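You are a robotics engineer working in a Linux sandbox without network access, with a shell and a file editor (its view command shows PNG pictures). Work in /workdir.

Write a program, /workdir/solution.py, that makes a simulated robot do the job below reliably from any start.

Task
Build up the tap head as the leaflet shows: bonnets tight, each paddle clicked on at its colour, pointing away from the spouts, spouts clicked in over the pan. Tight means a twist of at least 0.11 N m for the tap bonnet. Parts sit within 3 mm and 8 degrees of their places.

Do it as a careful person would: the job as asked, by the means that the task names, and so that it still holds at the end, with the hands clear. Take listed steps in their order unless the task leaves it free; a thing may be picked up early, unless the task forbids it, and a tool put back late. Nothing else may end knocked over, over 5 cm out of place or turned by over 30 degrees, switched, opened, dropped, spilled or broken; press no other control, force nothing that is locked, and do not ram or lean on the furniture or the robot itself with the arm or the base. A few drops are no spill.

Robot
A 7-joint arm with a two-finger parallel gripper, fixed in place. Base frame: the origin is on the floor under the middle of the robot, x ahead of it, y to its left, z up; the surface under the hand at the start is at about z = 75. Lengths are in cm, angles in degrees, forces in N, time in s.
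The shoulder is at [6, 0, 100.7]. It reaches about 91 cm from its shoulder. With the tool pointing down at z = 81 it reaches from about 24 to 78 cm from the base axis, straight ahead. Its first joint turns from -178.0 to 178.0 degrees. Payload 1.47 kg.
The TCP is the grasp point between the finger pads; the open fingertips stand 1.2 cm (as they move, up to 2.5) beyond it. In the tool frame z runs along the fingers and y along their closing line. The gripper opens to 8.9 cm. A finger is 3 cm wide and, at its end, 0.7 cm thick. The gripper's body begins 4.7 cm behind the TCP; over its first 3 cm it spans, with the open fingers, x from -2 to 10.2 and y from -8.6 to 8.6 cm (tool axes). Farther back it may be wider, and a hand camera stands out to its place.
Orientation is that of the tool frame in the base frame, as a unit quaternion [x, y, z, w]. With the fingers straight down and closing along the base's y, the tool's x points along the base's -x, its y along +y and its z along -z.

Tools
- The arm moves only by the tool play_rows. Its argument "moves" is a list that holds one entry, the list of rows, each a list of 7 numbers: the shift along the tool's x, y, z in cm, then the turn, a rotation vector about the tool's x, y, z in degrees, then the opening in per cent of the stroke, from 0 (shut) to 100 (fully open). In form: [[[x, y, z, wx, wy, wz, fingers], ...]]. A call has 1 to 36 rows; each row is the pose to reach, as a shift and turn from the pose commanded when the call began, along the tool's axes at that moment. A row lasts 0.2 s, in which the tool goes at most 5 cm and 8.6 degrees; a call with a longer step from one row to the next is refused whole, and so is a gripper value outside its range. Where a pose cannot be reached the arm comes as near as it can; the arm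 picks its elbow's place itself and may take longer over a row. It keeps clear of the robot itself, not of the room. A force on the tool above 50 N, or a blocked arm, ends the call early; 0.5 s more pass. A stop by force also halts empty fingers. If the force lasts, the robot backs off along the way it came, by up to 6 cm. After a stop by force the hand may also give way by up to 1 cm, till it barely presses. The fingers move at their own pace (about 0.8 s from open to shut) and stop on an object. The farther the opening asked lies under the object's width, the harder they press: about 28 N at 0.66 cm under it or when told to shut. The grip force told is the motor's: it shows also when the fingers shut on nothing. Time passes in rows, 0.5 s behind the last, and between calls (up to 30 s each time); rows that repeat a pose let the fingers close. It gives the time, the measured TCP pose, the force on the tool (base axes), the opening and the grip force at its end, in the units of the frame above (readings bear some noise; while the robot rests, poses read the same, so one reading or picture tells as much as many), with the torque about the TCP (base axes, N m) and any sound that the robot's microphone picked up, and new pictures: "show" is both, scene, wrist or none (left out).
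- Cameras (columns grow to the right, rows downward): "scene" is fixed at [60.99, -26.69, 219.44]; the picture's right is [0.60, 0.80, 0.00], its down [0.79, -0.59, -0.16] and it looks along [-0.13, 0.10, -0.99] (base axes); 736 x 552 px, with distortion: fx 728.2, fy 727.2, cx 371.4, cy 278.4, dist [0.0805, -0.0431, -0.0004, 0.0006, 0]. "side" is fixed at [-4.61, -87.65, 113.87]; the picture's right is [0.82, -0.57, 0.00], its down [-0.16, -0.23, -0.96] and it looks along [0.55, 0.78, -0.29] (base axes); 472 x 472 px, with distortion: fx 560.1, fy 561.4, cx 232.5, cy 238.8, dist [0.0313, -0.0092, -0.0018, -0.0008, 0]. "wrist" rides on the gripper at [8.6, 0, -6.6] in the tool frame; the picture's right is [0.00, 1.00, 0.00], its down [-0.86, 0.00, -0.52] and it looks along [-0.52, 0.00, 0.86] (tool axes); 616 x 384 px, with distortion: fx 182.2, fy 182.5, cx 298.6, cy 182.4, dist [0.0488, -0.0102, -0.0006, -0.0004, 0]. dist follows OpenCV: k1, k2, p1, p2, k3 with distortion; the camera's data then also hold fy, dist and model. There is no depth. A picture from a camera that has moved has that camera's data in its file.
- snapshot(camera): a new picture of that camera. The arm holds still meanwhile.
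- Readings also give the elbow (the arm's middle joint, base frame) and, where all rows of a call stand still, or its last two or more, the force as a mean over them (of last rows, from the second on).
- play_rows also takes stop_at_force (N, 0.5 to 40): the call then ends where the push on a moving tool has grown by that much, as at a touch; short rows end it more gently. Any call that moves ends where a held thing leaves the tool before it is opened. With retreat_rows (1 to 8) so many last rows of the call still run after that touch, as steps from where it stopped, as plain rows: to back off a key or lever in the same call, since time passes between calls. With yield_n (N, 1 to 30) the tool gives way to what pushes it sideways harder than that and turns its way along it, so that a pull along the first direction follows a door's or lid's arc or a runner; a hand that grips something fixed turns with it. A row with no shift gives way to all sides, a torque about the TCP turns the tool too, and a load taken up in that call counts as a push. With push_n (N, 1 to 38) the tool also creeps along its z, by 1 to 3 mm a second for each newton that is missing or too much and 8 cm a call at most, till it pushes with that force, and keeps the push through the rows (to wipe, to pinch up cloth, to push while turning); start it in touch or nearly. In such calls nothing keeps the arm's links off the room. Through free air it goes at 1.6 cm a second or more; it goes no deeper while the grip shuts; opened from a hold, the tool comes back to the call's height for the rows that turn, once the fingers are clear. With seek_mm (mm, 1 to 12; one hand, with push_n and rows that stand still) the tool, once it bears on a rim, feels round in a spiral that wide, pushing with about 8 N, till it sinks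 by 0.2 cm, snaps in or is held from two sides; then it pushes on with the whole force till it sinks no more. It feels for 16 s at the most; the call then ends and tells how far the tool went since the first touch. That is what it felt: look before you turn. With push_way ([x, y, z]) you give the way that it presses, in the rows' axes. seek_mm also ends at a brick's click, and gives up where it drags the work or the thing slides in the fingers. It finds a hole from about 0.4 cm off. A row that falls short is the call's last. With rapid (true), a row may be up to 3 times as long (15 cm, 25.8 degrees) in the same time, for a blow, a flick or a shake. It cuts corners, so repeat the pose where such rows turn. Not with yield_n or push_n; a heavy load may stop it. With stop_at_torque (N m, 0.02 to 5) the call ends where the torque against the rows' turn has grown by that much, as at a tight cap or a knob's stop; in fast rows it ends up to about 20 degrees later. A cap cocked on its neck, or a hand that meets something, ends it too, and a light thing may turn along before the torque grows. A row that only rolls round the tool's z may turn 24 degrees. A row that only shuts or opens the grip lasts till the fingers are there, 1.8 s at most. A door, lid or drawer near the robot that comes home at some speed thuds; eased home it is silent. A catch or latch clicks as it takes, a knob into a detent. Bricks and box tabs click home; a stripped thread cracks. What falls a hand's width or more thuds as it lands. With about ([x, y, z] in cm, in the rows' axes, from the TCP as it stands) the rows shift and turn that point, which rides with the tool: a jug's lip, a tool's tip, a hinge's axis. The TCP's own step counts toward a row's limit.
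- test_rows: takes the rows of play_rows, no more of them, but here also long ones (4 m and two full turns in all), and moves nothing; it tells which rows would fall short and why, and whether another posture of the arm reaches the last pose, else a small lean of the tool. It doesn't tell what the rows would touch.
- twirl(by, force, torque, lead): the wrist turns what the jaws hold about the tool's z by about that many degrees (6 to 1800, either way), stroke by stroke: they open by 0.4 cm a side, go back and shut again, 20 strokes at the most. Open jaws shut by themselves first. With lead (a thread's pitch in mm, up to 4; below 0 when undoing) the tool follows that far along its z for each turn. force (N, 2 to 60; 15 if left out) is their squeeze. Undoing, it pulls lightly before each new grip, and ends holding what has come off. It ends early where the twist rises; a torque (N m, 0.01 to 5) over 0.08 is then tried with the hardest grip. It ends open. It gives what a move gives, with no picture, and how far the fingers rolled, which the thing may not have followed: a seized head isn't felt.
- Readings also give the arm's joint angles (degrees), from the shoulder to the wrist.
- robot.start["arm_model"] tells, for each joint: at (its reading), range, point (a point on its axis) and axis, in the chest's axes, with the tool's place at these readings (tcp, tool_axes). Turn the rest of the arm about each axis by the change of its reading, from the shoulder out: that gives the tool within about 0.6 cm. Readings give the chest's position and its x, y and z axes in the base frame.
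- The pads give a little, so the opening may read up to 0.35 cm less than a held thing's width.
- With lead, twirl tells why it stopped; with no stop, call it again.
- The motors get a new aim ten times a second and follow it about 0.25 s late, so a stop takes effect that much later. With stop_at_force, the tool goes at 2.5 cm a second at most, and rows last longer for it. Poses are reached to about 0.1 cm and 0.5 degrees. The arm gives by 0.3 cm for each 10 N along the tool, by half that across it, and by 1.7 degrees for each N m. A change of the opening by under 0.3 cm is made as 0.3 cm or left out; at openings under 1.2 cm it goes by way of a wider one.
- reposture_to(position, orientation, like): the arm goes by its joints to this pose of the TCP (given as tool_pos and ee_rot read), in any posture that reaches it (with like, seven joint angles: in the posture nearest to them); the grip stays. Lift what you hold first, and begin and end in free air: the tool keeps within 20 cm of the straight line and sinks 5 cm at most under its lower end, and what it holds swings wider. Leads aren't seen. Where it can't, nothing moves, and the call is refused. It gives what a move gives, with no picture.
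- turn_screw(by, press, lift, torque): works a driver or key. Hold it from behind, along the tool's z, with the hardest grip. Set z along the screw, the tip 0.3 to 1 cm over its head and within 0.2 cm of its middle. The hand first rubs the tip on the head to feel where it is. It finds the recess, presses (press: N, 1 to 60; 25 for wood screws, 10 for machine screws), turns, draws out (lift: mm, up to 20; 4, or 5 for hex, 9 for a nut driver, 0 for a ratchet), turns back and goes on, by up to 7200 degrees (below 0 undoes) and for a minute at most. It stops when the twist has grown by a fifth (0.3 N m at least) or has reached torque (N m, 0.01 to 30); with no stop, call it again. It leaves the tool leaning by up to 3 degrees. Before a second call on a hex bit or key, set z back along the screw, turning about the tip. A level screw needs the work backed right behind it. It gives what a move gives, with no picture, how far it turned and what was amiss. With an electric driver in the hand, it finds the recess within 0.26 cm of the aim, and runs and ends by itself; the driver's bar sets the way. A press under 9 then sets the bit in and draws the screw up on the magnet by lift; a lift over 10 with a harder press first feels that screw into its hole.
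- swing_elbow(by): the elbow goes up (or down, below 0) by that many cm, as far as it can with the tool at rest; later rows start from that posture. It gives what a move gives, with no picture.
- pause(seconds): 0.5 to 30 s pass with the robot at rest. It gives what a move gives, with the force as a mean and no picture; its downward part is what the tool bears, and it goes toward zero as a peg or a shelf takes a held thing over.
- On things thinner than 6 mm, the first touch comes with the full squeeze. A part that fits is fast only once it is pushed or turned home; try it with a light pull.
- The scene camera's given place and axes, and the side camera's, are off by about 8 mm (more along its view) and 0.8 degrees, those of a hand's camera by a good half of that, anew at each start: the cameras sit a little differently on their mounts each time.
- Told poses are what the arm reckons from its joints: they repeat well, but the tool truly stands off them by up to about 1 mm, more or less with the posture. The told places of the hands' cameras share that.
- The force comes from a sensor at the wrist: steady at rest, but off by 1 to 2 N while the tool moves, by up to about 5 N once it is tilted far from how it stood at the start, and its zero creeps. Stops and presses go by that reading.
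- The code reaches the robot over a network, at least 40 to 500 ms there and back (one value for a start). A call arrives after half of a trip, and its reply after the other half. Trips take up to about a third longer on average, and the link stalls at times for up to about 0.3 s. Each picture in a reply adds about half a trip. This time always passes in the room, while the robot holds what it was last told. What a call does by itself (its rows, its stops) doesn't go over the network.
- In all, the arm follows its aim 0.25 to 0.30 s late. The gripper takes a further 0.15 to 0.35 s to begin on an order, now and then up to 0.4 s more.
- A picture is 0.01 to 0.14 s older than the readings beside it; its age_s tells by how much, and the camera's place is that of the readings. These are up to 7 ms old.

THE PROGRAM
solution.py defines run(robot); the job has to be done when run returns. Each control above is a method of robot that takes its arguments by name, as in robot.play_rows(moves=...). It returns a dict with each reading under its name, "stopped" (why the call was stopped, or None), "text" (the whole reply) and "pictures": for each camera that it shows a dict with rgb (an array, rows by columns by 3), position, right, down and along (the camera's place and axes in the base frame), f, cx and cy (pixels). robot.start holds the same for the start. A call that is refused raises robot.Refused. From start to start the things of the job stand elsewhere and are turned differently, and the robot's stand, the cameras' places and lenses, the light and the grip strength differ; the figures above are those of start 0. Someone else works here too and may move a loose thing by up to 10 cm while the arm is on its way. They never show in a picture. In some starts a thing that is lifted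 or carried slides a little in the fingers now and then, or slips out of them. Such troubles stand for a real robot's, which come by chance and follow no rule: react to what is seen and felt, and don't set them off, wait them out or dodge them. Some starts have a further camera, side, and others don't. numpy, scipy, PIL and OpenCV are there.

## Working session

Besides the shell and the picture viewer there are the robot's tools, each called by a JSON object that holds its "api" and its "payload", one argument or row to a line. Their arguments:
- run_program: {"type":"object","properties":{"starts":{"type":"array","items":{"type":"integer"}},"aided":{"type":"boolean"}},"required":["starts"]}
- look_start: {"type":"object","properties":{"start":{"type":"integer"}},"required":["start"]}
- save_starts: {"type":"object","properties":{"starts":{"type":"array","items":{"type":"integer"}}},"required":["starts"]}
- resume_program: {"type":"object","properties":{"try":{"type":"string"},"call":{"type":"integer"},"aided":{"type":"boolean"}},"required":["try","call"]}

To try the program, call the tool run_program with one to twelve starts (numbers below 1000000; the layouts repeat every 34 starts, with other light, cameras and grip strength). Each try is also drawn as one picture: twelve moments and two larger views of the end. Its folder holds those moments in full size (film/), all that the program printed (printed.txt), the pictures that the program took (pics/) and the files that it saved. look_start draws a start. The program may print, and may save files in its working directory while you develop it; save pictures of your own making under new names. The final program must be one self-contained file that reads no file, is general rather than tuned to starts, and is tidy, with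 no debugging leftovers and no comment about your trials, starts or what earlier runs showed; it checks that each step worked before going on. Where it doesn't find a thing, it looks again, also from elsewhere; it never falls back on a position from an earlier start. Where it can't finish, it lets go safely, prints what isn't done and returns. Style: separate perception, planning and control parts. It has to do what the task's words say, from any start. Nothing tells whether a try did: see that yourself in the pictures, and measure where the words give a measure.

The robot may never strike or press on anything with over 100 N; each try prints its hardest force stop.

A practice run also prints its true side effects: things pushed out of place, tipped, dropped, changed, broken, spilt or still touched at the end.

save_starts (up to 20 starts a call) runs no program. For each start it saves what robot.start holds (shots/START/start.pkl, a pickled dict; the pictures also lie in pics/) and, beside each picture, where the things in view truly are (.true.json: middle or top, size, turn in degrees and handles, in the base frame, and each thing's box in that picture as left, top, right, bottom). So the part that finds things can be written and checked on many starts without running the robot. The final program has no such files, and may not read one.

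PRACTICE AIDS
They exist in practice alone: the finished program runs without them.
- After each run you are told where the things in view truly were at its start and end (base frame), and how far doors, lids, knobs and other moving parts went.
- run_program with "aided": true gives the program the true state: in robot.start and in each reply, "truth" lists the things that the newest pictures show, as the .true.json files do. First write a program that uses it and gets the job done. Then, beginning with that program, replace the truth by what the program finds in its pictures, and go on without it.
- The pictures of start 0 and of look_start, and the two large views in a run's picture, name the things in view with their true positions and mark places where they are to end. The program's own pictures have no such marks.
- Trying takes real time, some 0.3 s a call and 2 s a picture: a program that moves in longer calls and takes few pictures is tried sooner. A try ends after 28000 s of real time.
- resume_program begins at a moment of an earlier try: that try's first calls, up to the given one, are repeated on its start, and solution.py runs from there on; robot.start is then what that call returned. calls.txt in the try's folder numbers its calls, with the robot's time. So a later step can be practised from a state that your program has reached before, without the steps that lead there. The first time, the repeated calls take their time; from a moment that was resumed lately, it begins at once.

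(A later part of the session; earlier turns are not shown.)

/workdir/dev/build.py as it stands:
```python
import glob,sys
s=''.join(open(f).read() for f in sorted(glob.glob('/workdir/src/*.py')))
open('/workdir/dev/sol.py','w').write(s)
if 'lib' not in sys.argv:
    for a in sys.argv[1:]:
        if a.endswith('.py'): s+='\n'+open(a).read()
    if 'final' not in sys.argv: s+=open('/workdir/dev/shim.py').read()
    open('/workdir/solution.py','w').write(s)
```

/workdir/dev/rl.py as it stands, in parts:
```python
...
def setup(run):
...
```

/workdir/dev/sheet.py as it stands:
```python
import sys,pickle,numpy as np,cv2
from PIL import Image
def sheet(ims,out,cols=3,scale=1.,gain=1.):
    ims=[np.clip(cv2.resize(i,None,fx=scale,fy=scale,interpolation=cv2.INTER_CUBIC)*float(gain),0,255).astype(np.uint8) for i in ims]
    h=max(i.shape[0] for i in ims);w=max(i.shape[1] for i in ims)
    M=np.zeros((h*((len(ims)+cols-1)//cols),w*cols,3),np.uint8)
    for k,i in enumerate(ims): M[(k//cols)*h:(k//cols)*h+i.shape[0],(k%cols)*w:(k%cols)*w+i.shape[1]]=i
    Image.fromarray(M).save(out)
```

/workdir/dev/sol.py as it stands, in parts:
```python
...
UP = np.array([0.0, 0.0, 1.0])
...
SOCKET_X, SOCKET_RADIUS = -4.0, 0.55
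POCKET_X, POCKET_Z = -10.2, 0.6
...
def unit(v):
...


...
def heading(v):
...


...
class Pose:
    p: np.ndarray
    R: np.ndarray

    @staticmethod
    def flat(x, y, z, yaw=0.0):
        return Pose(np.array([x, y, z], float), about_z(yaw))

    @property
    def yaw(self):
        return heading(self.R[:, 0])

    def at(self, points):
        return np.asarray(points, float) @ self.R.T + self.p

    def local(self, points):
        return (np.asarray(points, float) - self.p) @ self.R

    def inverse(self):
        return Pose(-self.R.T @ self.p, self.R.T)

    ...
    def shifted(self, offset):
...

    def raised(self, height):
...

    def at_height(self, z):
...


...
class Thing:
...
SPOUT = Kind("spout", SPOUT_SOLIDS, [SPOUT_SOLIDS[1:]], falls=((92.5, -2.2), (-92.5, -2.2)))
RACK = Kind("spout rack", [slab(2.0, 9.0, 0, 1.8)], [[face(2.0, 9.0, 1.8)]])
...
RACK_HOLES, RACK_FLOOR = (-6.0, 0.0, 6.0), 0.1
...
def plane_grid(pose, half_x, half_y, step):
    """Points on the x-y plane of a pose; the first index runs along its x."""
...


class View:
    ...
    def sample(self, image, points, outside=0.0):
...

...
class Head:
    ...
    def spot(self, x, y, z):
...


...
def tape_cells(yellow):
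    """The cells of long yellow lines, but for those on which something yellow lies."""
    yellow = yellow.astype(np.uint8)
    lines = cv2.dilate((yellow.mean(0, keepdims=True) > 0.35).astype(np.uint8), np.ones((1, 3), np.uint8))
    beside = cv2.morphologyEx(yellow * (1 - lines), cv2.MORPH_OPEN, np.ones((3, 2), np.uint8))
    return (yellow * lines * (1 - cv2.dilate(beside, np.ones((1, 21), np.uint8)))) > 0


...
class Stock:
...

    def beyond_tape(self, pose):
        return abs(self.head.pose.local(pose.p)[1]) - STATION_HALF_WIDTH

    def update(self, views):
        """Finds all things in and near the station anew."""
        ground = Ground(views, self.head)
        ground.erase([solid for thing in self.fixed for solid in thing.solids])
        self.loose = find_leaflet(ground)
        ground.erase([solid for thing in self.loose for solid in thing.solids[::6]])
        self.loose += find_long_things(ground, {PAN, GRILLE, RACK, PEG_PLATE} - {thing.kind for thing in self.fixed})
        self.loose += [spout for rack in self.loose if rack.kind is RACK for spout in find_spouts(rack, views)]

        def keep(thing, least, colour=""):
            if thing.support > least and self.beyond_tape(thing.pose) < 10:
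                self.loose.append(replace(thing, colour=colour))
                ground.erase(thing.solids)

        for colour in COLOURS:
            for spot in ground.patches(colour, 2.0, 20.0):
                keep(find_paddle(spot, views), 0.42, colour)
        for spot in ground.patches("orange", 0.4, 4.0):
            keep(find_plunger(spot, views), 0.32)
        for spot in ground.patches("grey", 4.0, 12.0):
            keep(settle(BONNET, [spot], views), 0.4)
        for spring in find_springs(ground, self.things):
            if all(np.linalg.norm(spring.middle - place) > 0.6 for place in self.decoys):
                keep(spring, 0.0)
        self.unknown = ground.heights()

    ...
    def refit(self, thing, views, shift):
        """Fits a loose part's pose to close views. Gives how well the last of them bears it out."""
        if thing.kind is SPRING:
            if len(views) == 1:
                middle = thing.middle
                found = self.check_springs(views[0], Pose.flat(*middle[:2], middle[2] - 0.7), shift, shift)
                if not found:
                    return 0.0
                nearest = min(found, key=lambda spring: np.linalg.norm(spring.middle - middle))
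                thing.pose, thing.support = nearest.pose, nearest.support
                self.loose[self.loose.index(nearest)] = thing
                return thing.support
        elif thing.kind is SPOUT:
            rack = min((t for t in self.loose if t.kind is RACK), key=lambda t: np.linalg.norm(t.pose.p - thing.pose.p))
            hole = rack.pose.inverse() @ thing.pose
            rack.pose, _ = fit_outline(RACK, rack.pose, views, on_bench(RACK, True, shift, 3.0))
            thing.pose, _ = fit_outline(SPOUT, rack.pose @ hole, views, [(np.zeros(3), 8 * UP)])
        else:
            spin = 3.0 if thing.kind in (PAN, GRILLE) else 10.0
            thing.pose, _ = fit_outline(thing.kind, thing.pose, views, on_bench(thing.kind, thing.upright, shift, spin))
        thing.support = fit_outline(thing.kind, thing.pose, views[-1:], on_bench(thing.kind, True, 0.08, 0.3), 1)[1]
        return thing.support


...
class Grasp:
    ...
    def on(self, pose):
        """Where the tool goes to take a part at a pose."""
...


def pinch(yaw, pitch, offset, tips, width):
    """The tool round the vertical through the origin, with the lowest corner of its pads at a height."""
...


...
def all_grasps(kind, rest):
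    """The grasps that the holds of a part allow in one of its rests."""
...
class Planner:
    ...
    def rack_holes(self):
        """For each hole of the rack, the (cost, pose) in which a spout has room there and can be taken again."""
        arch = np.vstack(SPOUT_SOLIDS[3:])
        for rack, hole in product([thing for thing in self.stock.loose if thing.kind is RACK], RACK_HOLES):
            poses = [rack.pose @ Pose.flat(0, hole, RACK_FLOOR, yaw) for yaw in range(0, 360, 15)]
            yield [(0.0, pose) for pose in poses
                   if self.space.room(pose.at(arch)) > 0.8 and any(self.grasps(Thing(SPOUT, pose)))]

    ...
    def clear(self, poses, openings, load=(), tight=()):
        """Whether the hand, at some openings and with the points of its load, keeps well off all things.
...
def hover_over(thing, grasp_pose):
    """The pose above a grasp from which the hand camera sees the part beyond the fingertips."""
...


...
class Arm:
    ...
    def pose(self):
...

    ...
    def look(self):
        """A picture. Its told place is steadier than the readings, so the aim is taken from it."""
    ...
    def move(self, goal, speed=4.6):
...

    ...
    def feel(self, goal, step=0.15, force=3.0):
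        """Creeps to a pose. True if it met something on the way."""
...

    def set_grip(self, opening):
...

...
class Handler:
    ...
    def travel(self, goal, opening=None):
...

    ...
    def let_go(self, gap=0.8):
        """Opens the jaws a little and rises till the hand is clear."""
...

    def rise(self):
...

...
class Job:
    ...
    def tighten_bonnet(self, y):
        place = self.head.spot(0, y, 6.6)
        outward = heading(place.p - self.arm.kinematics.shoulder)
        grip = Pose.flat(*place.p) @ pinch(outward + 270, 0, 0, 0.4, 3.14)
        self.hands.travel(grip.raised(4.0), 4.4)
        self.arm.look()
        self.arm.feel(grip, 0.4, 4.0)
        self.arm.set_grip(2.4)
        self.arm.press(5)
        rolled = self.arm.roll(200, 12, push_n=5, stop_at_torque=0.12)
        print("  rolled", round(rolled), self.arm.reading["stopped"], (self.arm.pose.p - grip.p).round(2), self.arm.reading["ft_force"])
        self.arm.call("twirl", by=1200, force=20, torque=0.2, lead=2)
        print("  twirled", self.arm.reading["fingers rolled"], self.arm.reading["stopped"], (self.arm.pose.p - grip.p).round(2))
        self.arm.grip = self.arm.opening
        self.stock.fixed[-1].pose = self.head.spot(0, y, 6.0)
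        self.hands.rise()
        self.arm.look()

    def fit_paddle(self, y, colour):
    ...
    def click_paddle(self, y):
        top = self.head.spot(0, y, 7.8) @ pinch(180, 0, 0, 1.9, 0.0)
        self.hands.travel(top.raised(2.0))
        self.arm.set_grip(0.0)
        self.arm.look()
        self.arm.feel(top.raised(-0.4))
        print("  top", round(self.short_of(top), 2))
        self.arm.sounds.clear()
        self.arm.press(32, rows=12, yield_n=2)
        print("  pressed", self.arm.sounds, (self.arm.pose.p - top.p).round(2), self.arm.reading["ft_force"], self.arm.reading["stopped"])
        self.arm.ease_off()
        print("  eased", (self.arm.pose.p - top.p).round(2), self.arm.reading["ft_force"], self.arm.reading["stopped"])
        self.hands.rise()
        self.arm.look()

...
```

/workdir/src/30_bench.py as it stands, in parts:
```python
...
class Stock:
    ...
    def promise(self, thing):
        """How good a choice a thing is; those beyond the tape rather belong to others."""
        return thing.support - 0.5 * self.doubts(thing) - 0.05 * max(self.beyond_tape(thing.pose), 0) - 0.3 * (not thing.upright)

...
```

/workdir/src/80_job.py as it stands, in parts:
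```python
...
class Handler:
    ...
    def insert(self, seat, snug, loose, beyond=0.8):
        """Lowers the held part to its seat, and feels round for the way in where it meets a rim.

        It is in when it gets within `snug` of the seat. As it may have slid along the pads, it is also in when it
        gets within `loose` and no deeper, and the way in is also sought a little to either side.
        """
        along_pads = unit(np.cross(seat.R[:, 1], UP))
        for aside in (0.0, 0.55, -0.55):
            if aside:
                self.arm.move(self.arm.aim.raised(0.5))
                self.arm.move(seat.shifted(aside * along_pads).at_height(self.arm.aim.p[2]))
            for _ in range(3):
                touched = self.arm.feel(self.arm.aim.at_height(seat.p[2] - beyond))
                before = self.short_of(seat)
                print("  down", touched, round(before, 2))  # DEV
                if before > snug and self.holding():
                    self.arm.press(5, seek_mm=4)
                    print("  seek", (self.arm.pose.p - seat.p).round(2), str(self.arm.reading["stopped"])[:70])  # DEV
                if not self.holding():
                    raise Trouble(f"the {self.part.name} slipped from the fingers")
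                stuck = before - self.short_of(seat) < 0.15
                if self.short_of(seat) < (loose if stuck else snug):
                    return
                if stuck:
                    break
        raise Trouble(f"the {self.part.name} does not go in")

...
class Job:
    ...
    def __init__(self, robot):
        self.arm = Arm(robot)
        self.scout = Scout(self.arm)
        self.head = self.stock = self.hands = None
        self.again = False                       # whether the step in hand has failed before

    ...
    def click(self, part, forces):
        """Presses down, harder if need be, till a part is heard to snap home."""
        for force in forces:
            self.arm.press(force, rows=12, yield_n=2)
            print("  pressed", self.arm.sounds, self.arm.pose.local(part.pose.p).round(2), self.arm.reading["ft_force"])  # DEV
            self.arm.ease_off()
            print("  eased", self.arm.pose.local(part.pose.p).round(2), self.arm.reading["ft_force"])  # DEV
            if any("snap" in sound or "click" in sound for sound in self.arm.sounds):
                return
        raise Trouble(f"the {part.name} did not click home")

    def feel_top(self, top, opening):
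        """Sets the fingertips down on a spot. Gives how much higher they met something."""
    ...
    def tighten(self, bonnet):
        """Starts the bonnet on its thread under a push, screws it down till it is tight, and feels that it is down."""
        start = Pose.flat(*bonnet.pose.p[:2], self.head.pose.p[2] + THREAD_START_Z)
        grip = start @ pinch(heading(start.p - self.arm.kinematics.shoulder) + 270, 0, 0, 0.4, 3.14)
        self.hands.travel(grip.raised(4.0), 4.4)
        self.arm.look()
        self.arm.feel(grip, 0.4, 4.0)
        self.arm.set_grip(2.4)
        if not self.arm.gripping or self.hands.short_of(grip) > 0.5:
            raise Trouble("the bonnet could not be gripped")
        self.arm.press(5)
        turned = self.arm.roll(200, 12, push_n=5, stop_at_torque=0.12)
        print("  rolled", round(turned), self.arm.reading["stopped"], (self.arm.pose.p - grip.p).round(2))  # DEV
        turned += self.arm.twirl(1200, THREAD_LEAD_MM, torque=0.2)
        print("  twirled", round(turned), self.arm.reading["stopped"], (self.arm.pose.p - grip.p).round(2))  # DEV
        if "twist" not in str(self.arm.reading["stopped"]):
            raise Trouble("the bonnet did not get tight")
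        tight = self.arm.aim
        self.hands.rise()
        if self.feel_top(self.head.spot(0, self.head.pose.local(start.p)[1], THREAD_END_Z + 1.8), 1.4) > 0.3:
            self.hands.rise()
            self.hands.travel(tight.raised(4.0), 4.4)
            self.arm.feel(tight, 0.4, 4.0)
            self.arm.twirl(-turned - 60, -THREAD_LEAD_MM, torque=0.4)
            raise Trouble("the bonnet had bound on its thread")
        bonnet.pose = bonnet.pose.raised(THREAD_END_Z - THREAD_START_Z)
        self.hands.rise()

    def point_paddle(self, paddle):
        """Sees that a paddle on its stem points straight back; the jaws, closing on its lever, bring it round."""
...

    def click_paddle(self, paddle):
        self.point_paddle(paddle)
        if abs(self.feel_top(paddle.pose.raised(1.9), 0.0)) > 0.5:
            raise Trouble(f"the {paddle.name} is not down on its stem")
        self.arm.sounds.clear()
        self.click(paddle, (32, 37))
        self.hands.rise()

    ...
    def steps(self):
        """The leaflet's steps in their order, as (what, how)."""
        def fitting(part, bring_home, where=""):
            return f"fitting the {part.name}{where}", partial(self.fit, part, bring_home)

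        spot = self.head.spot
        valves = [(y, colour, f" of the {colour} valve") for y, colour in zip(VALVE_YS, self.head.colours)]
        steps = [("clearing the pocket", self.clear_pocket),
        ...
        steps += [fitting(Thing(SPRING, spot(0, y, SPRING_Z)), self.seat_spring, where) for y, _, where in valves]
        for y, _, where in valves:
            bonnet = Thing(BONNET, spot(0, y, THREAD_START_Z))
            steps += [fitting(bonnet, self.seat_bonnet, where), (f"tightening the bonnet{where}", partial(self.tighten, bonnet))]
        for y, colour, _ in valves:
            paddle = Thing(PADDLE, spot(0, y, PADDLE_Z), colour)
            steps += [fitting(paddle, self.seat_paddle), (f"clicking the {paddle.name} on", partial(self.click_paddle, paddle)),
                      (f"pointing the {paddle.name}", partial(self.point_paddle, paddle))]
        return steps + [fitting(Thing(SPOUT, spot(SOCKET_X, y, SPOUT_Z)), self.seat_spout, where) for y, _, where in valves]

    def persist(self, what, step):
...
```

```bash
cd /workdir && cat > dev/ed.py <<'E'
def sub(f,a,b,n=1):
    import glob
    f=glob.glob(f'/workdir/src/{f}*')[0]
    s=open(f).read(); assert a in s,(f,a[:80]); open(f,'w').write(s.replace(a,b,n))
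E
dev/py - <<'E'
from ed import sub
sub('30','''    lines = cv2.dilate((yellow.mean(0, keepdims=True) > 0.35).astype(np.uint8), np.ones((1, 3), np.uint8))
''','''    runs = cv2.blur(cv2.dilate(yellow, np.ones((1, 3), np.uint8)).astype(np.float32), (1, 61)) > 0.8
    lines = cv2.dilate(runs.astype(np.uint8), np.ones((81, 3), np.uint8))
''')
sub('80','''        along_pads = unit(np.cross(seat.R[:, 1], UP))
        for aside in (0.0, 0.55, -0.55):
            if aside:
                self.arm.move(self.arm.aim.raised(0.5))
                self.arm.move(seat.shifted(aside * along_pads).at_height(self.arm.aim.p[2]))
''','''        above, along_pads = seat.at_height(self.arm.aim.p[2]), unit(np.cross(seat.R[:, 1], UP))
        for aside in (0.0, 0.55, -0.55):
            if aside:
                self.arm.move(self.arm.aim.at_height(above.p[2]), 1.0)
                self.arm.move(above.shifted(aside * along_pads))
''')
sub('80','''        start = Pose.flat(*bonnet.pose.p[:2], self.head.pose.p[2] + THREAD_START_Z)
        grip = start @ pinch(heading(start.p - self.arm.kinematics.shoulder) + 270, 0, 0, 0.4, 3.14)
''','''        home = bonnet.pose.raised(THREAD_END_Z - THREAD_START_Z)
        grip = Pose.flat(*bonnet.pose.p) @ pinch(heading(home.p - self.arm.kinematics.shoulder) + 270, 0, 0, 0.4, 3.14)
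''')
sub('80','self.feel_top(self.head.spot(0, self.head.pose.local(start.p)[1], THREAD_END_Z + 1.8), 1.4)','self.feel_top(home.raised(1.8), 1.4)')
sub('80','''        bonnet.pose = bonnet.pose.raised(THREAD_END_Z - THREAD_START_Z)
        self.hands.rise()
''','''        self.hands.rise()
        bonnet.pose = home
''')
sub('80','''            self.arm.set_grip(0.0)
        self.arm.look()
''','''            self.arm.set_grip(0.0)
''')
sub('80','''        self.again = False  ''','''        self.clicked = []
        self.again = False  ''')
sub('80','''for sound in self.arm.sounds):
                return
''','''for sound in self.arm.sounds):
                return self.clicked.append(part)
''')
sub('80','''    def click_paddle(self, paddle):
        self.point_paddle(paddle)
''','''    def click_spout(self, spout):
        """For a spout that slid from the fingers in its socket; any other was clicked in as it was brought."""
        if spout in self.clicked:
            return
        grasp = all_grasps(SPOUT, 0)[0]
        self.hands.travel(hover_over(spout, grasp.on(spout.pose)), grasp.opening)
        self.arm.feel(grasp.on(spout.pose), 0.3, 4.0)
        self.arm.set_grip(0.0)
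        self.arm.sounds.clear()
        self.click(spout, (19, 26))
        self.hands.let_go()

    def click_paddle(self, paddle):
        if paddle in self.clicked:
            return
        self.point_paddle(paddle)
''')
sub('80','''        return steps + [fitting(Thing(SPOUT, spot(SOCKET_X, y, SPOUT_Z)), self.seat_spout, where) for y, _, where in valves]
''','''        for y, _, where in valves:
            spout = Thing(SPOUT, spot(SOCKET_X, y, SPOUT_Z))
            steps += [fitting(spout, self.seat_spout, where), (f"clicking the spout{where} in", partial(self.click_spout, spout))]
        return steps
''')
# middle spout last
sub('30','''        return thing.support - 0.5''','''        balances = thing.kind is SPOUT and any(np.linalg.norm(rack.pose.p - thing.pose.p) < 2 for rack in self.racks)
        return thing.support - 0.25 * balances - 0.5''')
sub('30','''        """How good a choice a thing is; those beyond the tape rather belong to others."""''','''        """How good a choice a thing is. Those beyond the tape rather belong to others, and a rack tips least
        if its middle spout is the last to go."""''')
sub('30','''    def beyond_tape(self''','''    @property
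    def racks(self):
        return [thing for thing in self.loose if thing.kind is RACK]

    def beyond_tape(self''')
sub('30','for rack in self.loose if rack.kind is RACK for spout','for rack in self.racks for spout')
sub('30','min((t for t in self.loose if t.kind is RACK), key','min(self.racks, key')
sub('55','product([thing for thing in self.stock.loose if thing.kind is RACK], RACK_HOLES)','product(self.stock.racks, RACK_HOLES)')
E
python dev/build.py; dev/py dev/surveys.py 015_start39 016_start0 019_start110 019_start115 019_start109; python -m pyflakes dev/sol.py 2>/dev/null | head
```

```text
016_start0 0 false spring[-14, 20]0.25
016_start0 1 false spring[-14, 20]0.24
016_start0 2 false spring[-14, 20]0.25
019_start110 1 false spring[-26, -14]0.51 | false spring[-21, -13]0.42 | false spring[-20, -17]0.49
019_start115 0 false yellow paddle[22, -44]0.57
019_start115 1 false yellow paddle[22, -44]0.57
019_start109 1 false spring[1, 20]0.27
019_start109 2 false spring[1, 20]0.27
```

{"api": "run_program", "payload": {
  "starts": [136,137,138,139,140,141,142,143],
  "aided": true
}}

```text
start 136: the program ran to its end; ended at 1123 s after 418 calls; force stops 0; side effects: none; picture: runs/022_start136/film.png
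truly, at the start (base frame, cm): drip pan middle [30.6, 12.1, 76.0], turned -85.0 degrees; drip grille middle [35.7, -28.3, 76.6], turned -120.0 degrees; tap plunger middle [65.9, 25.1, 77.3], turned -10.0 degrees; tap spring middle [62.6, 3.1, 75.7], turned -145.0 degrees; tap plunger middle [61.6, 32.5, 77.3], turned -111.0 degrees; tap spring middle [44.2, 26.0, 75.7], turned 5.0 degrees; tap plunger middle [72.4, 19.0, 77.3], turned -155.0 degrees; tap spring middle [44.4, -13.7, 76.3], turned 55.0 degrees; tap bonnet middle [49.1, 25.0, 75.9], turned -164.0 degrees; red tap paddle middle [43.8, -48.5, 76.0], turned 95.0 degrees; spout middle [48.9, -27.9, 79.3], turned 7.0 degrees; tap bonnet middle [55.0, 29.3, 75.9], turned 49.0 degrees; yellow tap paddle middle [48.4, -37.1, 76.0], turned -102.0 degrees; spout middle [54.8, -27.2, 79.3], turned 7.0 degrees; tap bonnet middle [64.9, 20.2, 75.9], turned -166.0 degrees; blue tap paddle middle [61.5, -37.0, 76.0], turned -120.0 degrees
truly, at the end (base frame, cm): drip pan middle [45.3, -4.0, 76.6], turned 90.0 degrees; drip grille middle [45.3, -3.9, 77.6], turned -90.0 degrees; tap plunger middle [55.5, 4.6, 81.9], turned -28.0 degrees; tap plunger middle [55.5, -12.5, 81.9], turned -156.0 degrees; tap spring middle [55.5, 4.5, 81.6], turned -25.0 degrees; tap plunger middle [55.5, -4.0, 81.9], turned 96.0 degrees; tap spring middle [55.5, -12.6, 81.5], turned 34.0 degrees; tap bonnet middle [55.5, -4.0, 81.9], turned 161.0 degrees; red tap paddle middle [57.3, 4.5, 83.8], turned -91.0 degrees; spout middle [48.7, 4.6, 81.6], turned -91.0 degrees; tap bonnet middle [55.5, -12.5, 81.9], turned 10.0 degrees; yellow tap paddle middle [57.4, -4.0, 83.8], turned -90.0 degrees; spout middle [48.7, -12.6, 81.6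], turned -88.0 degrees; tap bonnet middle [55.5, 4.5, 81.9], turned -177.0 degrees; blue tap paddle middle [57.4, -12.5, 83.8], turned -91.0 degrees; spout middle [48.7, -4.0, 81.6], turned -90.0 degrees
real 509 cpu 29 | [418] The tap head is built up.

start 137: the program ran to its end; ended at 1030 s after 405 calls; force stops 0; side effects: none; picture: runs/022_start137/film.png
truly, at the start (base frame, cm): drip pan middle [28.2, 27.1, 76.0], turned -101.0 degrees; drip grille middle [28.5, 0.9, 76.6], turned 89.0 degrees; tap plunger middle [48.2, 41.3, 77.3], turned -121.0 degrees; tap spring middle [59.9, 8.9, 75.7], turned 3.0 degrees; tap plunger middle [55.6, 19.5, 77.3], turned -8.0 degrees; tap spring middle [33.9, 3.8, 75.7], turned 89.0 degrees; tap plunger middle [57.1, 47.7, 77.3], turned -93.0 degrees; tap spring middle [42.4, 41.7, 75.7], turned 154.0 degrees; tap bonnet middle [25.2, 45.7, 75.9], turned 42.0 degrees; red tap paddle middle [35.8, -13.5, 76.0], turned -73.0 degrees; spout middle [48.5, -12.7, 79.3], turned 22.0 degrees; tap bonnet middle [46.1, 53.2, 75.9], turned -16.0 degrees; yellow tap paddle middle [37.2, -23.5, 76.0], turned -62.0 degrees; spout middle [54.0, -10.4, 79.3], turned 22.0 degrees; tap bonnet middle [58.1, 25.9, 75.9], turned -141.0 degrees; blue tap paddle middle [45.8, -23.7, 76.0], turned 134.0 degrees
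truly, at the end (base frame, cm): drip pan middle [31.1, 32.6, 76.0], turned -101.0 degrees; drip grille middle [40.3, 10.9, 77.2], turned 90.0 degrees; tap plunger middle [50.6, 11.0, 81.9], turned -153.0 degrees; tap spring middle [50.5, 2.4, 81.6], turned -128.0 degrees; tap plunger middle [50.5, 2.5, 81.9], turned -9.0 degrees; tap spring middle [50.5, 11.0, 81.6], turned 100.0 degrees; tap plunger middle [50.4, 19.5, 81.9], turned -107.0 degrees; tap spring middle [50.4, 19.5, 81.6], turned 112.0 degrees; tap bonnet middle [50.5, 11.0, 81.9], turned -10.0 degrees; red tap paddle middle [52.3, 19.6, 83.8], turned -89.0 degrees; spout middle [43.6, 11.0, 81.6], turned -89.0 degrees; tap bonnet middle [50.5, 19.5, 81.9], turned -77.0 degrees; yellow tap paddle middle [52.3, 11.0, 83.8], turned -89.0 degrees; spout middle [43.7, 2.6, 81.6], turned -92.0 degrees; tap bonnet middle [50.5, 2.5, 81.9], turned -157.0 degrees; blue tap paddle middle [52.3, 2.5, 83.8], turned -91.0 degrees
real 503 cpu 35 | [405] The tap head is built up.

start 138: the program ran to its end; ended at 1103 s after 431 calls; force stops 0; side effects: none; picture: runs/022_start138/film.png
truly, at the start (base frame, cm): drip pan middle [30.0, 23.8, 76.0], turned -89.0 degrees; drip grille middle [31.5, -3.2, 76.6], turned 82.0 degrees; tap plunger middle [38.7, 23.1, 77.3], turned 105.0 degrees; tap spring middle [64.9, 54.1, 75.7], turned -39.0 degrees; tap plunger middle [41.4, 40.3, 77.3], turned -88.0 degrees; tap spring middle [50.1, 40.9, 75.7], turned 152.0 degrees; tap plunger middle [62.1, 5.0, 77.3], turned -21.0 degrees; tap spring middle [34.3, 41.4, 75.7], turned -18.0 degrees; tap bonnet middle [38.9, 50.2, 75.9], turned -53.0 degrees; red tap paddle middle [29.8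, -27.9, 76.0], turned 147.0 degrees; spout middle [42.2, -15.8, 79.3], turned -12.0 degrees; tap bonnet middle [56.0, 45.3, 75.9], turned -167.0 degrees; yellow tap paddle middle [46.7, -32.8, 76.0], turned 78.0 degrees; spout middle [48.0, -17.0, 79.3], turned -12.0 degrees; tap bonnet middle [64.1, 45.5, 75.9], turned -83.0 degrees; blue tap paddle middle [60.7, -32.6, 76.0], turned -114.0 degrees
truly, at the end (base frame, cm): drip pan middle [45.3, 11.0, 76.6], turned -90.0 degrees; drip grille middle [45.3, 11.0, 77.6], turned 90.0 degrees; tap plunger middle [55.5, 2.5, 81.9], turned 80.0 degrees; tap spring middle [55.5, 19.4, 81.6], turned -85.0 degrees; tap plunger middle [55.5, 11.0, 81.9], turned -135.0 degrees; tap spring middle [55.5, 2.5, 81.5], turned 134.0 degrees; tap plunger middle [55.5, 19.5, 81.9], turned -66.0 degrees; tap spring middle [55.5, 11.0, 81.5], turned -68.0 degrees; tap bonnet middle [55.5, 19.5, 81.9], turned -103.0 degrees; red tap paddle middle [57.3, 19.6, 83.8], turned -87.0 degrees; spout middle [48.6, 19.5, 81.6], turned -89.0 degrees; tap bonnet middle [55.5, 11.0, 81.9], turned 154.0 degrees; yellow tap paddle middle [57.3, 11.0, 83.8], turned -90.0 degrees; spout middle [48.7, 2.5, 81.6], turned -89.0 degrees; tap bonnet middle [55.5, 2.5, 81.9], turned -102.0 degrees; blue tap paddle middle [57.3, 2.5, 83.8], turned -90.0 degrees
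real 514 cpu 32 | [431] The tap head is built up.

start 139: the program ran to its end; ended at 1043 s after 415 calls; force stops 0; side effects: none; picture: runs/022_start139/film.png
truly, at the start (base frame, cm): drip pan middle [31.7, 19.3, 76.0], turned -93.0 degrees; drip grille middle [32.8, -11.6, 76.6], turned 79.0 degrees; tap plunger middle [51.6, 32.2, 77.3], turned -99.0 degrees; tap spring middle [62.6, -2.5, 75.7], turned 51.0 degrees; tap plunger middle [62.0, 26.9, 77.3], turned 58.0 degrees; tap spring middle [47.2, 48.5, 75.7], turned 89.0 degrees; tap plunger middle [62.4, 6.8, 77.3], turned -144.0 degrees; tap spring middle [37.8, 18.8, 75.7], turned 64.0 degrees; tap bonnet middle [42.5, 43.7, 75.9], turned 141.0 degrees; red tap paddle middle [37.6, -28.6, 76.0], turned 145.0 degrees; spout middle [43.2, -22.4, 79.3], turned 11.0 degrees; tap bonnet middle [49.4, 37.4, 75.9], turned 113.0 degrees; yellow tap paddle middle [43.4, -38.0, 76.0], turned -57.0 degrees; spout middle [49.1, -21.3, 79.3], turned 11.0 degrees; tap bonnet middle [70.1, 40.6, 75.9], turned -4.0 degrees; blue tap paddle middle [69.9, -25.3, 76.0], turned -84.0 degrees
truly, at the end (base frame, cm): drip pan middle [31.6, 19.3, 76.0], turned -94.0 degrees; drip grille middle [45.2, 5.9, 77.2], turned 90.0 degrees; tap plunger middle [55.5, -2.6, 81.9], turned -154.0 degrees; tap spring middle [62.6, -2.5, 75.7], turned 51.0 degrees; tap plunger middle [55.5, 14.5, 81.9], turned 48.0 degrees; tap spring middle [55.5, 14.6, 81.5], turned 19.0 degrees; tap spring middle [55.4, -2.6, 81.6], turned 62.0 degrees; tap bonnet middle [55.5, 6.0, 81.9], turned 99.0 degrees; red tap paddle middle [57.4, 14.5, 83.8], turned -90.0 degrees; spout middle [48.7, 14.5, 81.6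], turned -89.0 degrees; tap bonnet middle [55.5, 14.5, 81.9], turned 94.0 degrees; yellow tap paddle middle [57.4, 6.0, 83.8], turned -90.0 degrees; spout middle [48.7, -2.6, 81.6], turned -89.0 degrees; tap bonnet middle [55.5, -2.5, 81.9], turned -42.0 degrees; blue tap paddle middle [57.4, -2.5, 83.8], turned -90.0 degrees; spout middle [48.7, 6.0, 81.6], turned -89.0 degrees
real 485 cpu 38 | [415] The tap head is built up.

start 140: the program ran to its end; ended at 1199 s after 423 calls; force stops 0; side effects: none; picture: runs/022_start140/film.png
truly, at the start (base frame, cm): drip pan middle [29.8, 20.2, 76.0], turned -84.0 degrees; drip grille middle [31.9, -6.8, 76.6], turned 123.0 degrees; tap plunger middle [42.1, 39.2, 77.3], turned 111.0 degrees; tap spring middle [39.9, 6.9, 76.3], turned 107.0 degrees; tap plunger middle [62.6, 19.2, 77.3], turned 77.0 degrees; tap spring middle [28.2, 47.9, 75.7], turned 54.0 degrees; tap plunger middle [51.7, 45.6, 77.3], turned 155.0 degrees; tap spring middle [44.2, 47.1, 75.7], turned 131.0 degrees; tap bonnet middle [36.5, 38.7, 75.9], turned 151.0 degrees; red tap paddle middle [27.8, -29.2, 76.0], turned -35.0 degrees; spout middle [46.0, -18.9, 79.3], turned -6.0 degrees; tap bonnet middle [51.0, 36.8, 75.9], turned 101.0 degrees; yellow tap paddle middle [42.9, -32.8, 76.0], turned 171.0 degrees; spout middle [51.9, -19.5, 79.3], turned -6.0 degrees; tap bonnet middle [56.6, 33.1, 75.9], turned 49.0 degrees; blue tap paddle middle [53.2, -32.8, 76.0], turned -6.0 degrees
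truly, at the end (base frame, cm): drip pan middle [40.4, 5.9, 76.6], turned -90.0 degrees; drip grille middle [40.4, 5.9, 77.6], turned 90.0 degrees; tap plunger middle [50.5, -2.5, 81.9], turned 67.0 degrees; tap spring middle [37.7, -24.1, 75.7], turned -11.0 degrees; tap plunger middle [50.5, 14.5, 81.9], turned -50.0 degrees; tap spring middle [50.6, 6.1, 81.6], turned -23.0 degrees; tap plunger middle [50.6, 6.0, 81.9], turned 126.0 degrees; tap spring middle [50.5, 14.5, 81.6], turned 62.0 degrees; tap bonnet middle [50.5, 14.5, 81.9], turned 127.0 degrees; red tap paddle middle [52.3, 14.6, 83.8], turned -88.0 degrees; spout middle [43.6, 14.4, 81.6], turned -88.0 degrees; tap bonnet middle [50.5, -2.5, 81.9], turned 45.0 degrees; yellow tap paddle middle [52.3, 6.1, 83.8], turned -87.0 degrees; spout middle [43.7, -2.4, 81.6], turned -91.0 degrees; tap bonnet middle [50.5, 6.0, 81.9], turned 32.0 degrees; blue tap paddle middle [52.4, -2.5, 83.8], turned -90.0 degrees
real 536 cpu 32 | [423] The tap head is built up.

start 141: the program ran to its end; ended at 1321 s after 569 calls; force stops 0; side effects: none; picture: runs/022_start141/film.png
truly, at the start (base frame, cm): drip pan middle [20.6, 40.0, 76.0], turned 131.0 degrees; drip grille middle [41.8, 14.3, 76.6], turned -50.0 degrees; tap plunger middle [32.3, 67.5, 77.3], turned -46.0 degrees; tap spring middle [14.9, 66.1, 75.7], turned -57.0 degrees; tap plunger middle [20.6, 69.0, 77.3], turned 144.0 degrees; tap spring middle [45.9, 60.4, 75.7], turned -175.0 degrees; tap plunger middle [46.7, 55.6, 77.3], turned 28.0 degrees; tap spring middle [57.4, 49.2, 75.7], turned 44.0 degrees; tap bonnet middle [12.4, 56.3, 75.9], turned 103.0 degrees; red tap paddle middle [66.1, 23.2,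 76.0], turned 164.0 degrees; spout middle [52.8, 18.4, 79.3], turned 62.0 degrees; tap bonnet middle [21.5, 63.5, 75.9], turned 129.0 degrees; yellow tap paddle middle [72.7, 17.7, 76.0], turned -87.0 degrees; spout middle [55.6, 23.7, 79.3], turned 62.0 degrees; tap bonnet middle [14.4, 79.5, 75.9], turned 60.0 degrees; blue tap paddle middle [70.6, 43.1, 76.0], turned 162.0 degrees
truly, at the end (base frame, cm): drip pan middle [38.4, 39.8, 76.6], turned 135.0 degrees; drip grille middle [38.3, 39.7, 77.6], turned -45.0 degrees; tap plunger middle [45.6, 47.0, 81.9], turned -65.0 degrees; tap spring middle [51.6, 40.9, 81.5], turned -101.0 degrees; tap plunger middle [51.6, 40.9, 81.9], turned 107.0 degrees; tap spring middle [39.6, 53.0, 81.5], turned 141.0 degrees; tap plunger middle [39.7, 53.0, 81.9], turned -8.0 degrees; tap spring middle [45.6, 46.9, 81.5], turned 116.0 degrees; tap bonnet middle [45.6, 47.0, 81.9], turned 78.0 degrees; red tap paddle middle [40.9, 54.3, 83.8], turned -46.0 degrees; spout middle [52.8, 18.4, 79.3], turned 62.0 degrees; tap bonnet middle [39.6, 53.0, 81.9], turned 117.0 degrees; yellow tap paddle middle [46.8, 48.4, 83.8], turned -42.0 degrees; spout middle [55.6, 23.7, 79.3], turned 62.0 degrees; tap bonnet middle [51.6, 41.0, 81.9], turned -53.0 degrees; blue tap paddle middle [71.0, 36.6, 75.7], turned -134.0 degrees
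real 592 cpu 53 | [569] Not done: clicking the blue paddle on; pointing the blue paddle; fitting the spout of the red valve; clicking the spout of the red valve in; fitting the spout of the yellow valve; clicking the s

start 142: the program ran to its end; ended at 1115 s after 409 calls; force stops 0; side effects: none; picture: runs/022_start142/film.png
truly, at the start (base frame, cm): drip pan middle [34.6, 21.5, 76.0], turned -88.0 degrees; drip grille middle [35.3, -11.0, 76.6], turned -90.0 degrees; tap plunger middle [37.8, 40.9, 77.3], turned 134.0 degrees; tap spring middle [51.8, 16.2, 76.3], turned 106.0 degrees; tap plunger middle [56.5, 37.5, 77.3], turned -64.0 degrees; tap spring middle [52.0, 38.1, 75.7], turned 49.0 degrees; tap plunger middle [69.7, 17.2, 77.3], turned -148.0 degrees; tap spring middle [43.8, 12.4, 75.7], turned -54.0 degrees; tap bonnet middle [45.9, 39.8, 75.9], turned 64.0 degrees; red tap paddle middle [40.7, -41.2, 76.0], turned -146.0 degrees; spout middle [57.6, -20.7, 79.3], turned 36.0 degrees; tap bonnet middle [65.2, 31.3, 75.9], turned 100.0 degrees; yellow tap paddle middle [61.3, -32.6, 76.0], turned -168.0 degrees; spout middle [62.5, -17.1, 79.3], turned 36.0 degrees; tap bonnet middle [59.0, 46.2, 75.9], turned -107.0 degrees; blue tap paddle middle [75.7, -17.6, 76.0], turned -81.0 degrees
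truly, at the end (base frame, cm): drip pan middle [50.3, 6.1, 76.6], turned -90.0 degrees; drip grille middle [50.2, 6.0, 77.6], turned -90.0 degrees; tap plunger middle [60.5, 6.1, 81.9], turned 105.0 degrees; tap spring middle [60.4, -2.4, 81.5], turned 89.0 degrees; tap plunger middle [60.5, -2.5, 81.9], turned -99.0 degrees; tap spring middle [60.4, 14.5, 81.5], turned 5.0 degrees; tap plunger middle [60.5, 14.5, 81.9], turned 63.0 degrees; tap spring middle [60.5, 6.1, 81.5], turned -34.0 degrees; tap bonnet middle [60.5, -2.5, 81.9], turned 17.0 degrees; red tap paddle middle [62.3, 14.6, 83.8], turned -87.0 degrees; spout middle [53.6, 6.0, 81.6], turned -89.0 degrees; tap bonnet middle [60.5, 6.0, 81.9], turned 76.0 degrees; yellow tap paddle middle [62.3, 6.0, 83.8], turned -91.0 degrees; spout middle [53.7, -2.4, 81.6], turned -91.0 degrees; tap bonnet middle [60.5, 14.5, 81.9], turned -163.0 degrees; blue tap paddle middle [62.4, -2.5, 83.8], turned -90.0 degrees
real 530 cpu 29 | [409] The tap head is built up.

start 143: the program ran to its end; ended at 1055 s after 418 calls; force stops 0; side effects: none; picture: runs/022_start143/film.png
truly, at the start (base frame, cm): drip pan middle [33.7, 9.6, 76.0], turned -101.0 degrees; drip grille middle [32.2, -21.3, 76.6], turned -80.0 degrees; tap plunger middle [29.4, 34.2, 77.3], turned 146.0 degrees; tap spring middle [45.4, 4.2, 76.3], turned -59.0 degrees; tap plunger middle [61.6, -2.8, 77.3], turned 34.0 degrees; tap spring middle [63.5, -6.5, 75.7], turned 54.0 degrees; tap plunger middle [62.9, 13.8, 77.3], turned -29.0 degrees; tap spring middle [34.1, 33.6, 75.7], turned 103.0 degrees; tap bonnet middle [29.6, 28.6, 75.9], turned 102.0 degrees; red tap paddle middle [36.8, -37.9, 76.0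], turned -118.0 degrees; spout middle [40.7, -28.2, 79.3], turned -16.0 degrees; tap bonnet middle [47.9, 25.7, 75.9], turned 101.0 degrees; yellow tap paddle middle [52.7, -45.7, 76.0], turned 125.0 degrees; spout middle [46.5, -29.9, 79.3], turned -16.0 degrees; tap bonnet middle [60.1, 27.8, 75.9], turned 117.0 degrees; blue tap paddle middle [63.1, -40.2, 76.0], turned -171.0 degrees
truly, at the end (base frame, cm): drip pan middle [34.7, 16.4, 76.0], turned -101.0 degrees; drip grille middle [45.3, -4.1, 77.2], turned -90.0 degrees; tap plunger middle [55.5, -3.9, 81.9], turned 90.0 degrees; tap spring middle [55.5, 4.4, 81.5], turned -72.0 degrees; tap plunger middle [55.5, -12.5, 81.9], turned -10.0 degrees; tap spring middle [55.5, -12.5, 81.6], turned 99.0 degrees; tap plunger middle [55.5, 4.5, 81.9], turned -38.0 degrees; tap spring middle [55.5, -4.0, 81.5], turned 37.0 degrees; tap bonnet middle [55.5, -4.0, 81.9], turned 73.0 degrees; red tap paddle middle [57.3, 4.6, 83.8], turned -87.0 degrees; spout middle [48.7, 4.5, 81.6], turned -89.0 degrees; tap bonnet middle [55.5, 4.5, 81.9], turned 67.0 degrees; yellow tap paddle middle [57.4, -3.9, 83.8], turned -89.0 degrees; spout middle [48.7, -12.5, 81.6], turned -90.0 degrees; tap bonnet middle [55.5, -12.5, 81.9], turned 64.0 degrees; blue tap paddle middle [57.4, -12.4, 83.8], turned -89.0 degrees
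real 508 cpu 33 | [418] The tap head is built up.
```

```bash
cd /workdir && for r in runs/022_*; do echo == $r; grep -B2 "While" $r/out.txt | grep -v "^--" | cut -c1-150 | head -24; done; cat runs/022*/out.txt | grep -E " load " | awk '{printf "%s ",$3}'; echo; cat runs/022*/out.txt | grep -E " top " | awk '{printf "%s ",$3}'; echo;  cat runs/022*/out.txt | grep -E " ends " | awk '{printf "%s/%s ",$3,$4}'; echo; cat runs/022*/out.txt | grep -E "twirled" | awk '{printf "%s ",$3}'; echo; grep -h "took" runs/022_start136/out.txt | cut -c1-60 | awk 'NR%3==1'
```

```text
== runs/022_start136
== runs/022_start137
[46]    ends 0.27 0.08
[46]   seen pan 0.08 [ 1.35 -0.74] [29.6  26.33 74.99]
[46] While fitting the pan: the pan is not where it was
== runs/022_start138
[218]   rolled 200 None [ 0.02 -0.01 -0.11]
[219]   twirled 689 None [ 0.04 -0.01 -0.33]
[219] While tightening the bonnet of the yellow valve: the bonnet did not get tight
== runs/022_start139
[48]   seen pan 0.61 [0.   0.02] [31.55 19.28 75.07]
[50]   took pan 0 5.62 23.6 [ 32.  37.  78.   0.  -0. 230.]
[52] While fitting the pan: the arm was stopped: stopped in row 4: the held thing left the tool; the commanded pose is now the measured one
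[152] fitting the spring of the yellow valve
[155]   seen spring 0.0 [0. 0.] [62.45 -2.44 75.  ]
[155] While fitting the spring of the yellow valve: the spring is not where it was
== runs/022_start140
[170] fitting the spring of the blue valve
[172]   seen spring 0.0 [0. 0.] [41.21 56.12 75.  ]
[172] While fitting the spring of the blue valve: the spring is not where it was
== runs/022_start141
[308]   seen blue paddle 0.76 [-0.01  0.04] [71.22 44.66 75.  ]
[310]   took blue paddle 0 2.2 27.5 [ 78.  34.  78.  15. -19.  38.]
[313] While fitting the blue paddle: the arm was stopped: stopped in row 9: the held thing left the tool; the commanded pose is now the measured one
[340]   fitted blue paddle 0.04 [0. 0. 0.] -2.2
[343]   top -0.55
[343] While clicking the blue paddle on: the blue paddle is not down on its stem
[381]   fitted blue paddle 0.04 [0. 0. 0.] 2.9
[384]   top -0.54
[384] While clicking the blue paddle on: the blue paddle is not down on its stem
[416]   fitted blue paddle 0.04 [0. 0. 0.] -14.3
[423]   fitted blue paddle 0.04 [0. 0. 0.] -6.0
[428] While clicking the blue paddle on: the blue paddle does not point away from the spouts
[459]   fitted blue paddle 0.04 [0. 0. 0.] 2.2
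[462]   top -0.56
[462] While clicking the blue paddle on: the blue paddle is not down on its stem
[493]   fitted blue paddle 0.04 [0. 0. 0.] -13.8
[500]   fitted blue paddle 0.04 [0. 0. 0.] 4.7
[505] While clicking the blue paddle on: the blue paddle does not point away from the spouts
[536]   fitted blue paddle 0.04 [0. 0. 0.] -2.2
[539]   top -0.53
[539] While clicking the blue paddle on: the blue paddle is not down on its stem
[563]   fitted blue paddle 0.04 [0. 0. 0.] 1.4
[566]   top -0.58
[566] While clicking the blue paddle on: the blue paddle is not down on its stem
== runs/022_start142
== runs/022_start143
[61]    ends 0.42 0.04
[61]   seen pan 0.04 [-0.24  0.19] [33.47  9.74 75.01]
[61] While fitting the pan: the pan is not where it was
0.21 0.25 0.18 0.26 0.49 0.4 0.34 0.44 0.36 0.04 -0.13 0.31 0.3 0.4 0.44 0.21 0.32 0.11 0.5 0.51 0.52 
0.02 0.03 0.02 0.14 0.14 0.12 0.03 0.01 0.01 0.12 0.16 0.15 0.04 0.05 0.04 0.17 0.19 0.16 0.01 -0.01 -0.01 0.12 0.12 0.11 0.08 0.07 0.07 0.19 0.16 0.18 0.0 -0.01 -0.01 0.09 0.11 -0.55 -0.54 -0.56 -0.53 -0.58 0.08 0.08 0.09 0.19 0.19 0.19 0.05 0.04 0.04 0.16 0.14 0.15 
0.63/0.67 0.58/0.65 0.5/0.58 0.5/0.6 0.27/0.08 0.48/0.59 0.5/0.67 0.62/0.72 0.6/0.65 0.55/0.72 0.53/0.7 0.62/0.7 0.61/0.81 0.48/0.69 0.54/0.67 0.63/0.71 0.61/0.78 0.5/0.73 0.53/0.7 0.61/0.64 0.59/0.77 0.55/0.68 0.49/0.66 0.6/0.67 0.56/0.71 0.58/0.73 0.57/0.76 0.52/0.67 0.42/0.04 0.61/0.84 0.58/0.78 
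1083 1083 1077 1084 1073 1074 1083 689 391 1088 1078 1078 1077 1081 1074 1075 1088 1067 1067 1085 1053 1079 1088 1078 1077 
[50]   took spring 0 1.45 16.7 [ 41. -20.  79.   0.  -0. 200
[99]   took plunger 0 0.55 26.7 [ 65.  23.  80.   0.  -0. 18
[144]   took spring 0 1.47 15.0 [ 46.  34.  78.   0.  -0. 17
[190]   took bonnet 0 3.15 28.3 [ 62.  19.  78.   0.  -0. 18
[270]   took red paddle 0 2.16 28.1 [ 63. -51.  78.   0.  -0
[356]   took spout 0 0.99 28.0 [ 50. -31.  83.   2.   2. 308
```

```bash
cd /workdir && cat runs/022*/out.txt | grep -E " fitted " | grep -v paddle | cut -d' ' -f4- | sort | cut -c1-70 | awk '{printf "%s | ",$0} NR%3==0{print ""}'; echo; cat runs/022*/out.txt | grep -E " fitted .*paddle" | awk '{printf "%s/%s ",$5,$NF}'
```

```text
fitted bonnet 0.2 [-0.01 -0.    0.  ] 0.0 | fitted bonnet 0.21 [-0.08 -0.03  0.  ] 0.0 | fitted bonnet 0.21 [0.03 0.   0.  ] 0.0 | 
fitted bonnet 0.23 [0.02 0.01 0.  ] 0.0 | fitted bonnet 0.23 [0.02 0.01 0.  ] 0.0 | fitted bonnet 0.25 [ 0.01 -0.04  0.  ] 0.0 | 
fitted bonnet 0.25 [ 0.04 -0.01  0.  ] 0.0 | fitted bonnet 0.25 [0.08 0.05 0.  ] 0.0 | fitted bonnet 0.26 [ 0.02 -0.03  0.  ] 0.0 | 
fitted bonnet 0.26 [ 0.03 -0.02  0.  ] 0.0 | fitted bonnet 0.26 [-0.05 -0.01  0.  ] 0.0 | fitted bonnet 0.26 [0.   0.03 0.  ] 0.0 | 
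fitted bonnet 0.26 [0.05 0.01 0.  ] 0.0 | fitted bonnet 0.27 [ 0.04 -0.02  0.  ] 0.0 | fitted bonnet 0.27 [ 0.06 -0.03  0.  ] 0.0 | 
fitted bonnet 0.27 [-0.01 -0.    0.  ] 0.0 | fitted bonnet 0.27 [-0.03 -0.02  0.  ] 0.0 | fitted bonnet 0.28 [ 0.04 -0.02  0.  ] 0.0 | 
fitted bonnet 0.28 [-0.01 -0.04  0.  ] 0.0 | fitted bonnet 0.28 [0.02 0.01 0.  ] 0.0 | fitted bonnet 0.28 [0.02 0.02 0.  ] 0.0 | 
fitted bonnet 0.29 [ 0.01 -0.01  0.  ] 0.0 | fitted bonnet 0.3 [ 0.01 -0.02  0.  ] 0.0 | fitted bonnet 0.3 [0.04 0.02 0.  ] 0.0 | 
fitted grille 0.31 [ 0.23 -0.36  0.  ] 0.3 | fitted grille 0.33 [-0.17 -0.43  0.  ] -0.1 | fitted grille 0.33 [-0.83 -0.57  0.  ] -0.1 | 
fitted grille 0.34 [0.12 0.51 0.  ] -0.2 | fitted grille 0.39 [ 0.09 -0.63  0.  ] -0.2 | fitted grille 0.43 [-0.7   0.23  0.  ] 0.0 | 
fitted grille 0.44 [-0.75 -0.42  0.  ] 0.0 | fitted grille 0.45 [-0.74 -0.33  0.  ] 0.1 | fitted pan 0.41 [-0.29 -0.05  0.  ] -0.2 | 
fitted pan 0.43 [-0.29 -0.14  0.  ] 0.1 | fitted pan 0.43 [-0.33 -0.01  0.  ] 0.0 | fitted pan 0.45 [-0.33  0.23  0.  ] -0.0 | 
fitted pan 0.45 [-0.33 -0.02  0.  ] -0.1 | fitted pan 0.47 [-0.35 -0.06  0.  ] -0.1 | fitted pan 0.48 [-0.32 -0.08  0.  ] 0.1 | 
fitted pan 0.49 [-0.34 -0.04  0.  ] 0.2 | fitted spout 0.32 [0. 0. 0.] 1.3 | fitted spout 0.33 [0. 0. 0.] 1.1 | 
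fitted spout 0.34 [0. 0. 0.] 0.5 | fitted spout 0.35 [0. 0. 0.] 0.6 | fitted spout 0.36 [0. 0. 0.] -1.1 | 
fitted spout 0.36 [0. 0. 0.] 1.3 | fitted spout 0.37 [0. 0. 0.] 0.6 | fitted spout 0.38 [0. 0. 0.] 1.1 | 
fitted spout 0.38 [0. 0. 0.] 1.5 | fitted spout 0.38 [0. 0. 0.] 1.5 | fitted spout 0.39 [0. 0. 0.] -0.4 | 
fitted spout 0.39 [0. 0. 0.] -0.9 | fitted spout 0.39 [0. 0. 0.] 0.6 | fitted spout 0.39 [0. 0. 0.] 1.5 | 
fitted spout 0.4 [0. 0. 0.] -1.1 | fitted spout 0.4 [0. 0. 0.] -1.9 | fitted spout 0.4 [0. 0. 0.] 0.4 | 
fitted spout 0.4 [0. 0. 0.] 1.2 | fitted spout 0.4 [0. 0. 0.] 3.1 | fitted spout 0.41 [0. 0. 0.] 0.2 | 
fitted spout 0.41 [0. 0. 0.] 1.1 | 
0.81/-4.6 0.81/-4.6 0.82/-0.6 0.82/-1.1 0.86/-0.4 0.86/-0.4 0.85/-0.4 0.81/-1.1 0.79/-1.1 0.82/-0.4 0.79/0.9 0.8/0.7 0.81/0.9 0.83/0.4 0.85/0.6 0.85/0.3 0.8/-2.2 0.8/-2.2 0.82/-1.3 0.72/3.5 0.76/3.9 0.76/2.8 0.8/-1.1 0.81/-1.1 0.84/-0.4 0.74/-0.2 0.75/0.0 0.75/0.4 0.83/-0.3 0.83/-0.4 0.83/-0.9 0.86/-0.4 0.85/-0.8 0.86/-0.4 0.8/-0.9 0.76/-1.9 0.8/-0.9 0.77/1.5 0.73/1.5 0.76/2.2 0.82/1.9 0.82/2.2 0.84/2.4 0.79/-0.6 0.79/-0.6 0.79/-0.6 0.79/4.6 0.8/5.0 0.79/-1.5 0.79/-1.3 0.81/2.2 0.83/2.4 0.81/1.9 0.04/5.7 0.04/-2.2 0.04/-9.4 0.04/-12.9 0.04/2.9 0.04/-11.8 0.04/-14.3 0.04/-6.0 0.04/-6.1 0.04/2.2 0.04/-10.0 0.04/-13.8 0.04/4.7 0.04/-9.8 0.04/-2.2 0.04/1.4 0.82/2.4 0.81/1.9 0.82/2.6 0.83/-0.6 0.84/-0.2 0.84/-0.6 0.75/-1.1 0.75/-1.1 0.75/-1.1 0.8/3.2 0.81/3.5 0.81/3.2 0.84/1.5 0.82/1.5 0.84/1.0 0.8/0.2 0.81/0.6 0.78/0.9 
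```

```bash
cd /workdir && cat > /tmp/a.py <<'E'
from rl import *
ims=[]
def rect(v,pose,hx,hy,st):
    return v.sample(v.rgb,plane_grid(pose,hx,hy,st))[::-1,::-1]
for run in ('022_start136','022_start137','022_start140'):
    log,vs,rig,head=setup(run)
    L=[v for v in vs if 'in_place' in v.where]
    for v in L[:2]: ims.append(rect(v,head.spot(POCKET_X,0,2.6),4.5,14,.04))
sheet(ims,'v/a.png',2,1,1.2)
E
dev/py /tmp/a.py
```

```text
(no output)
```

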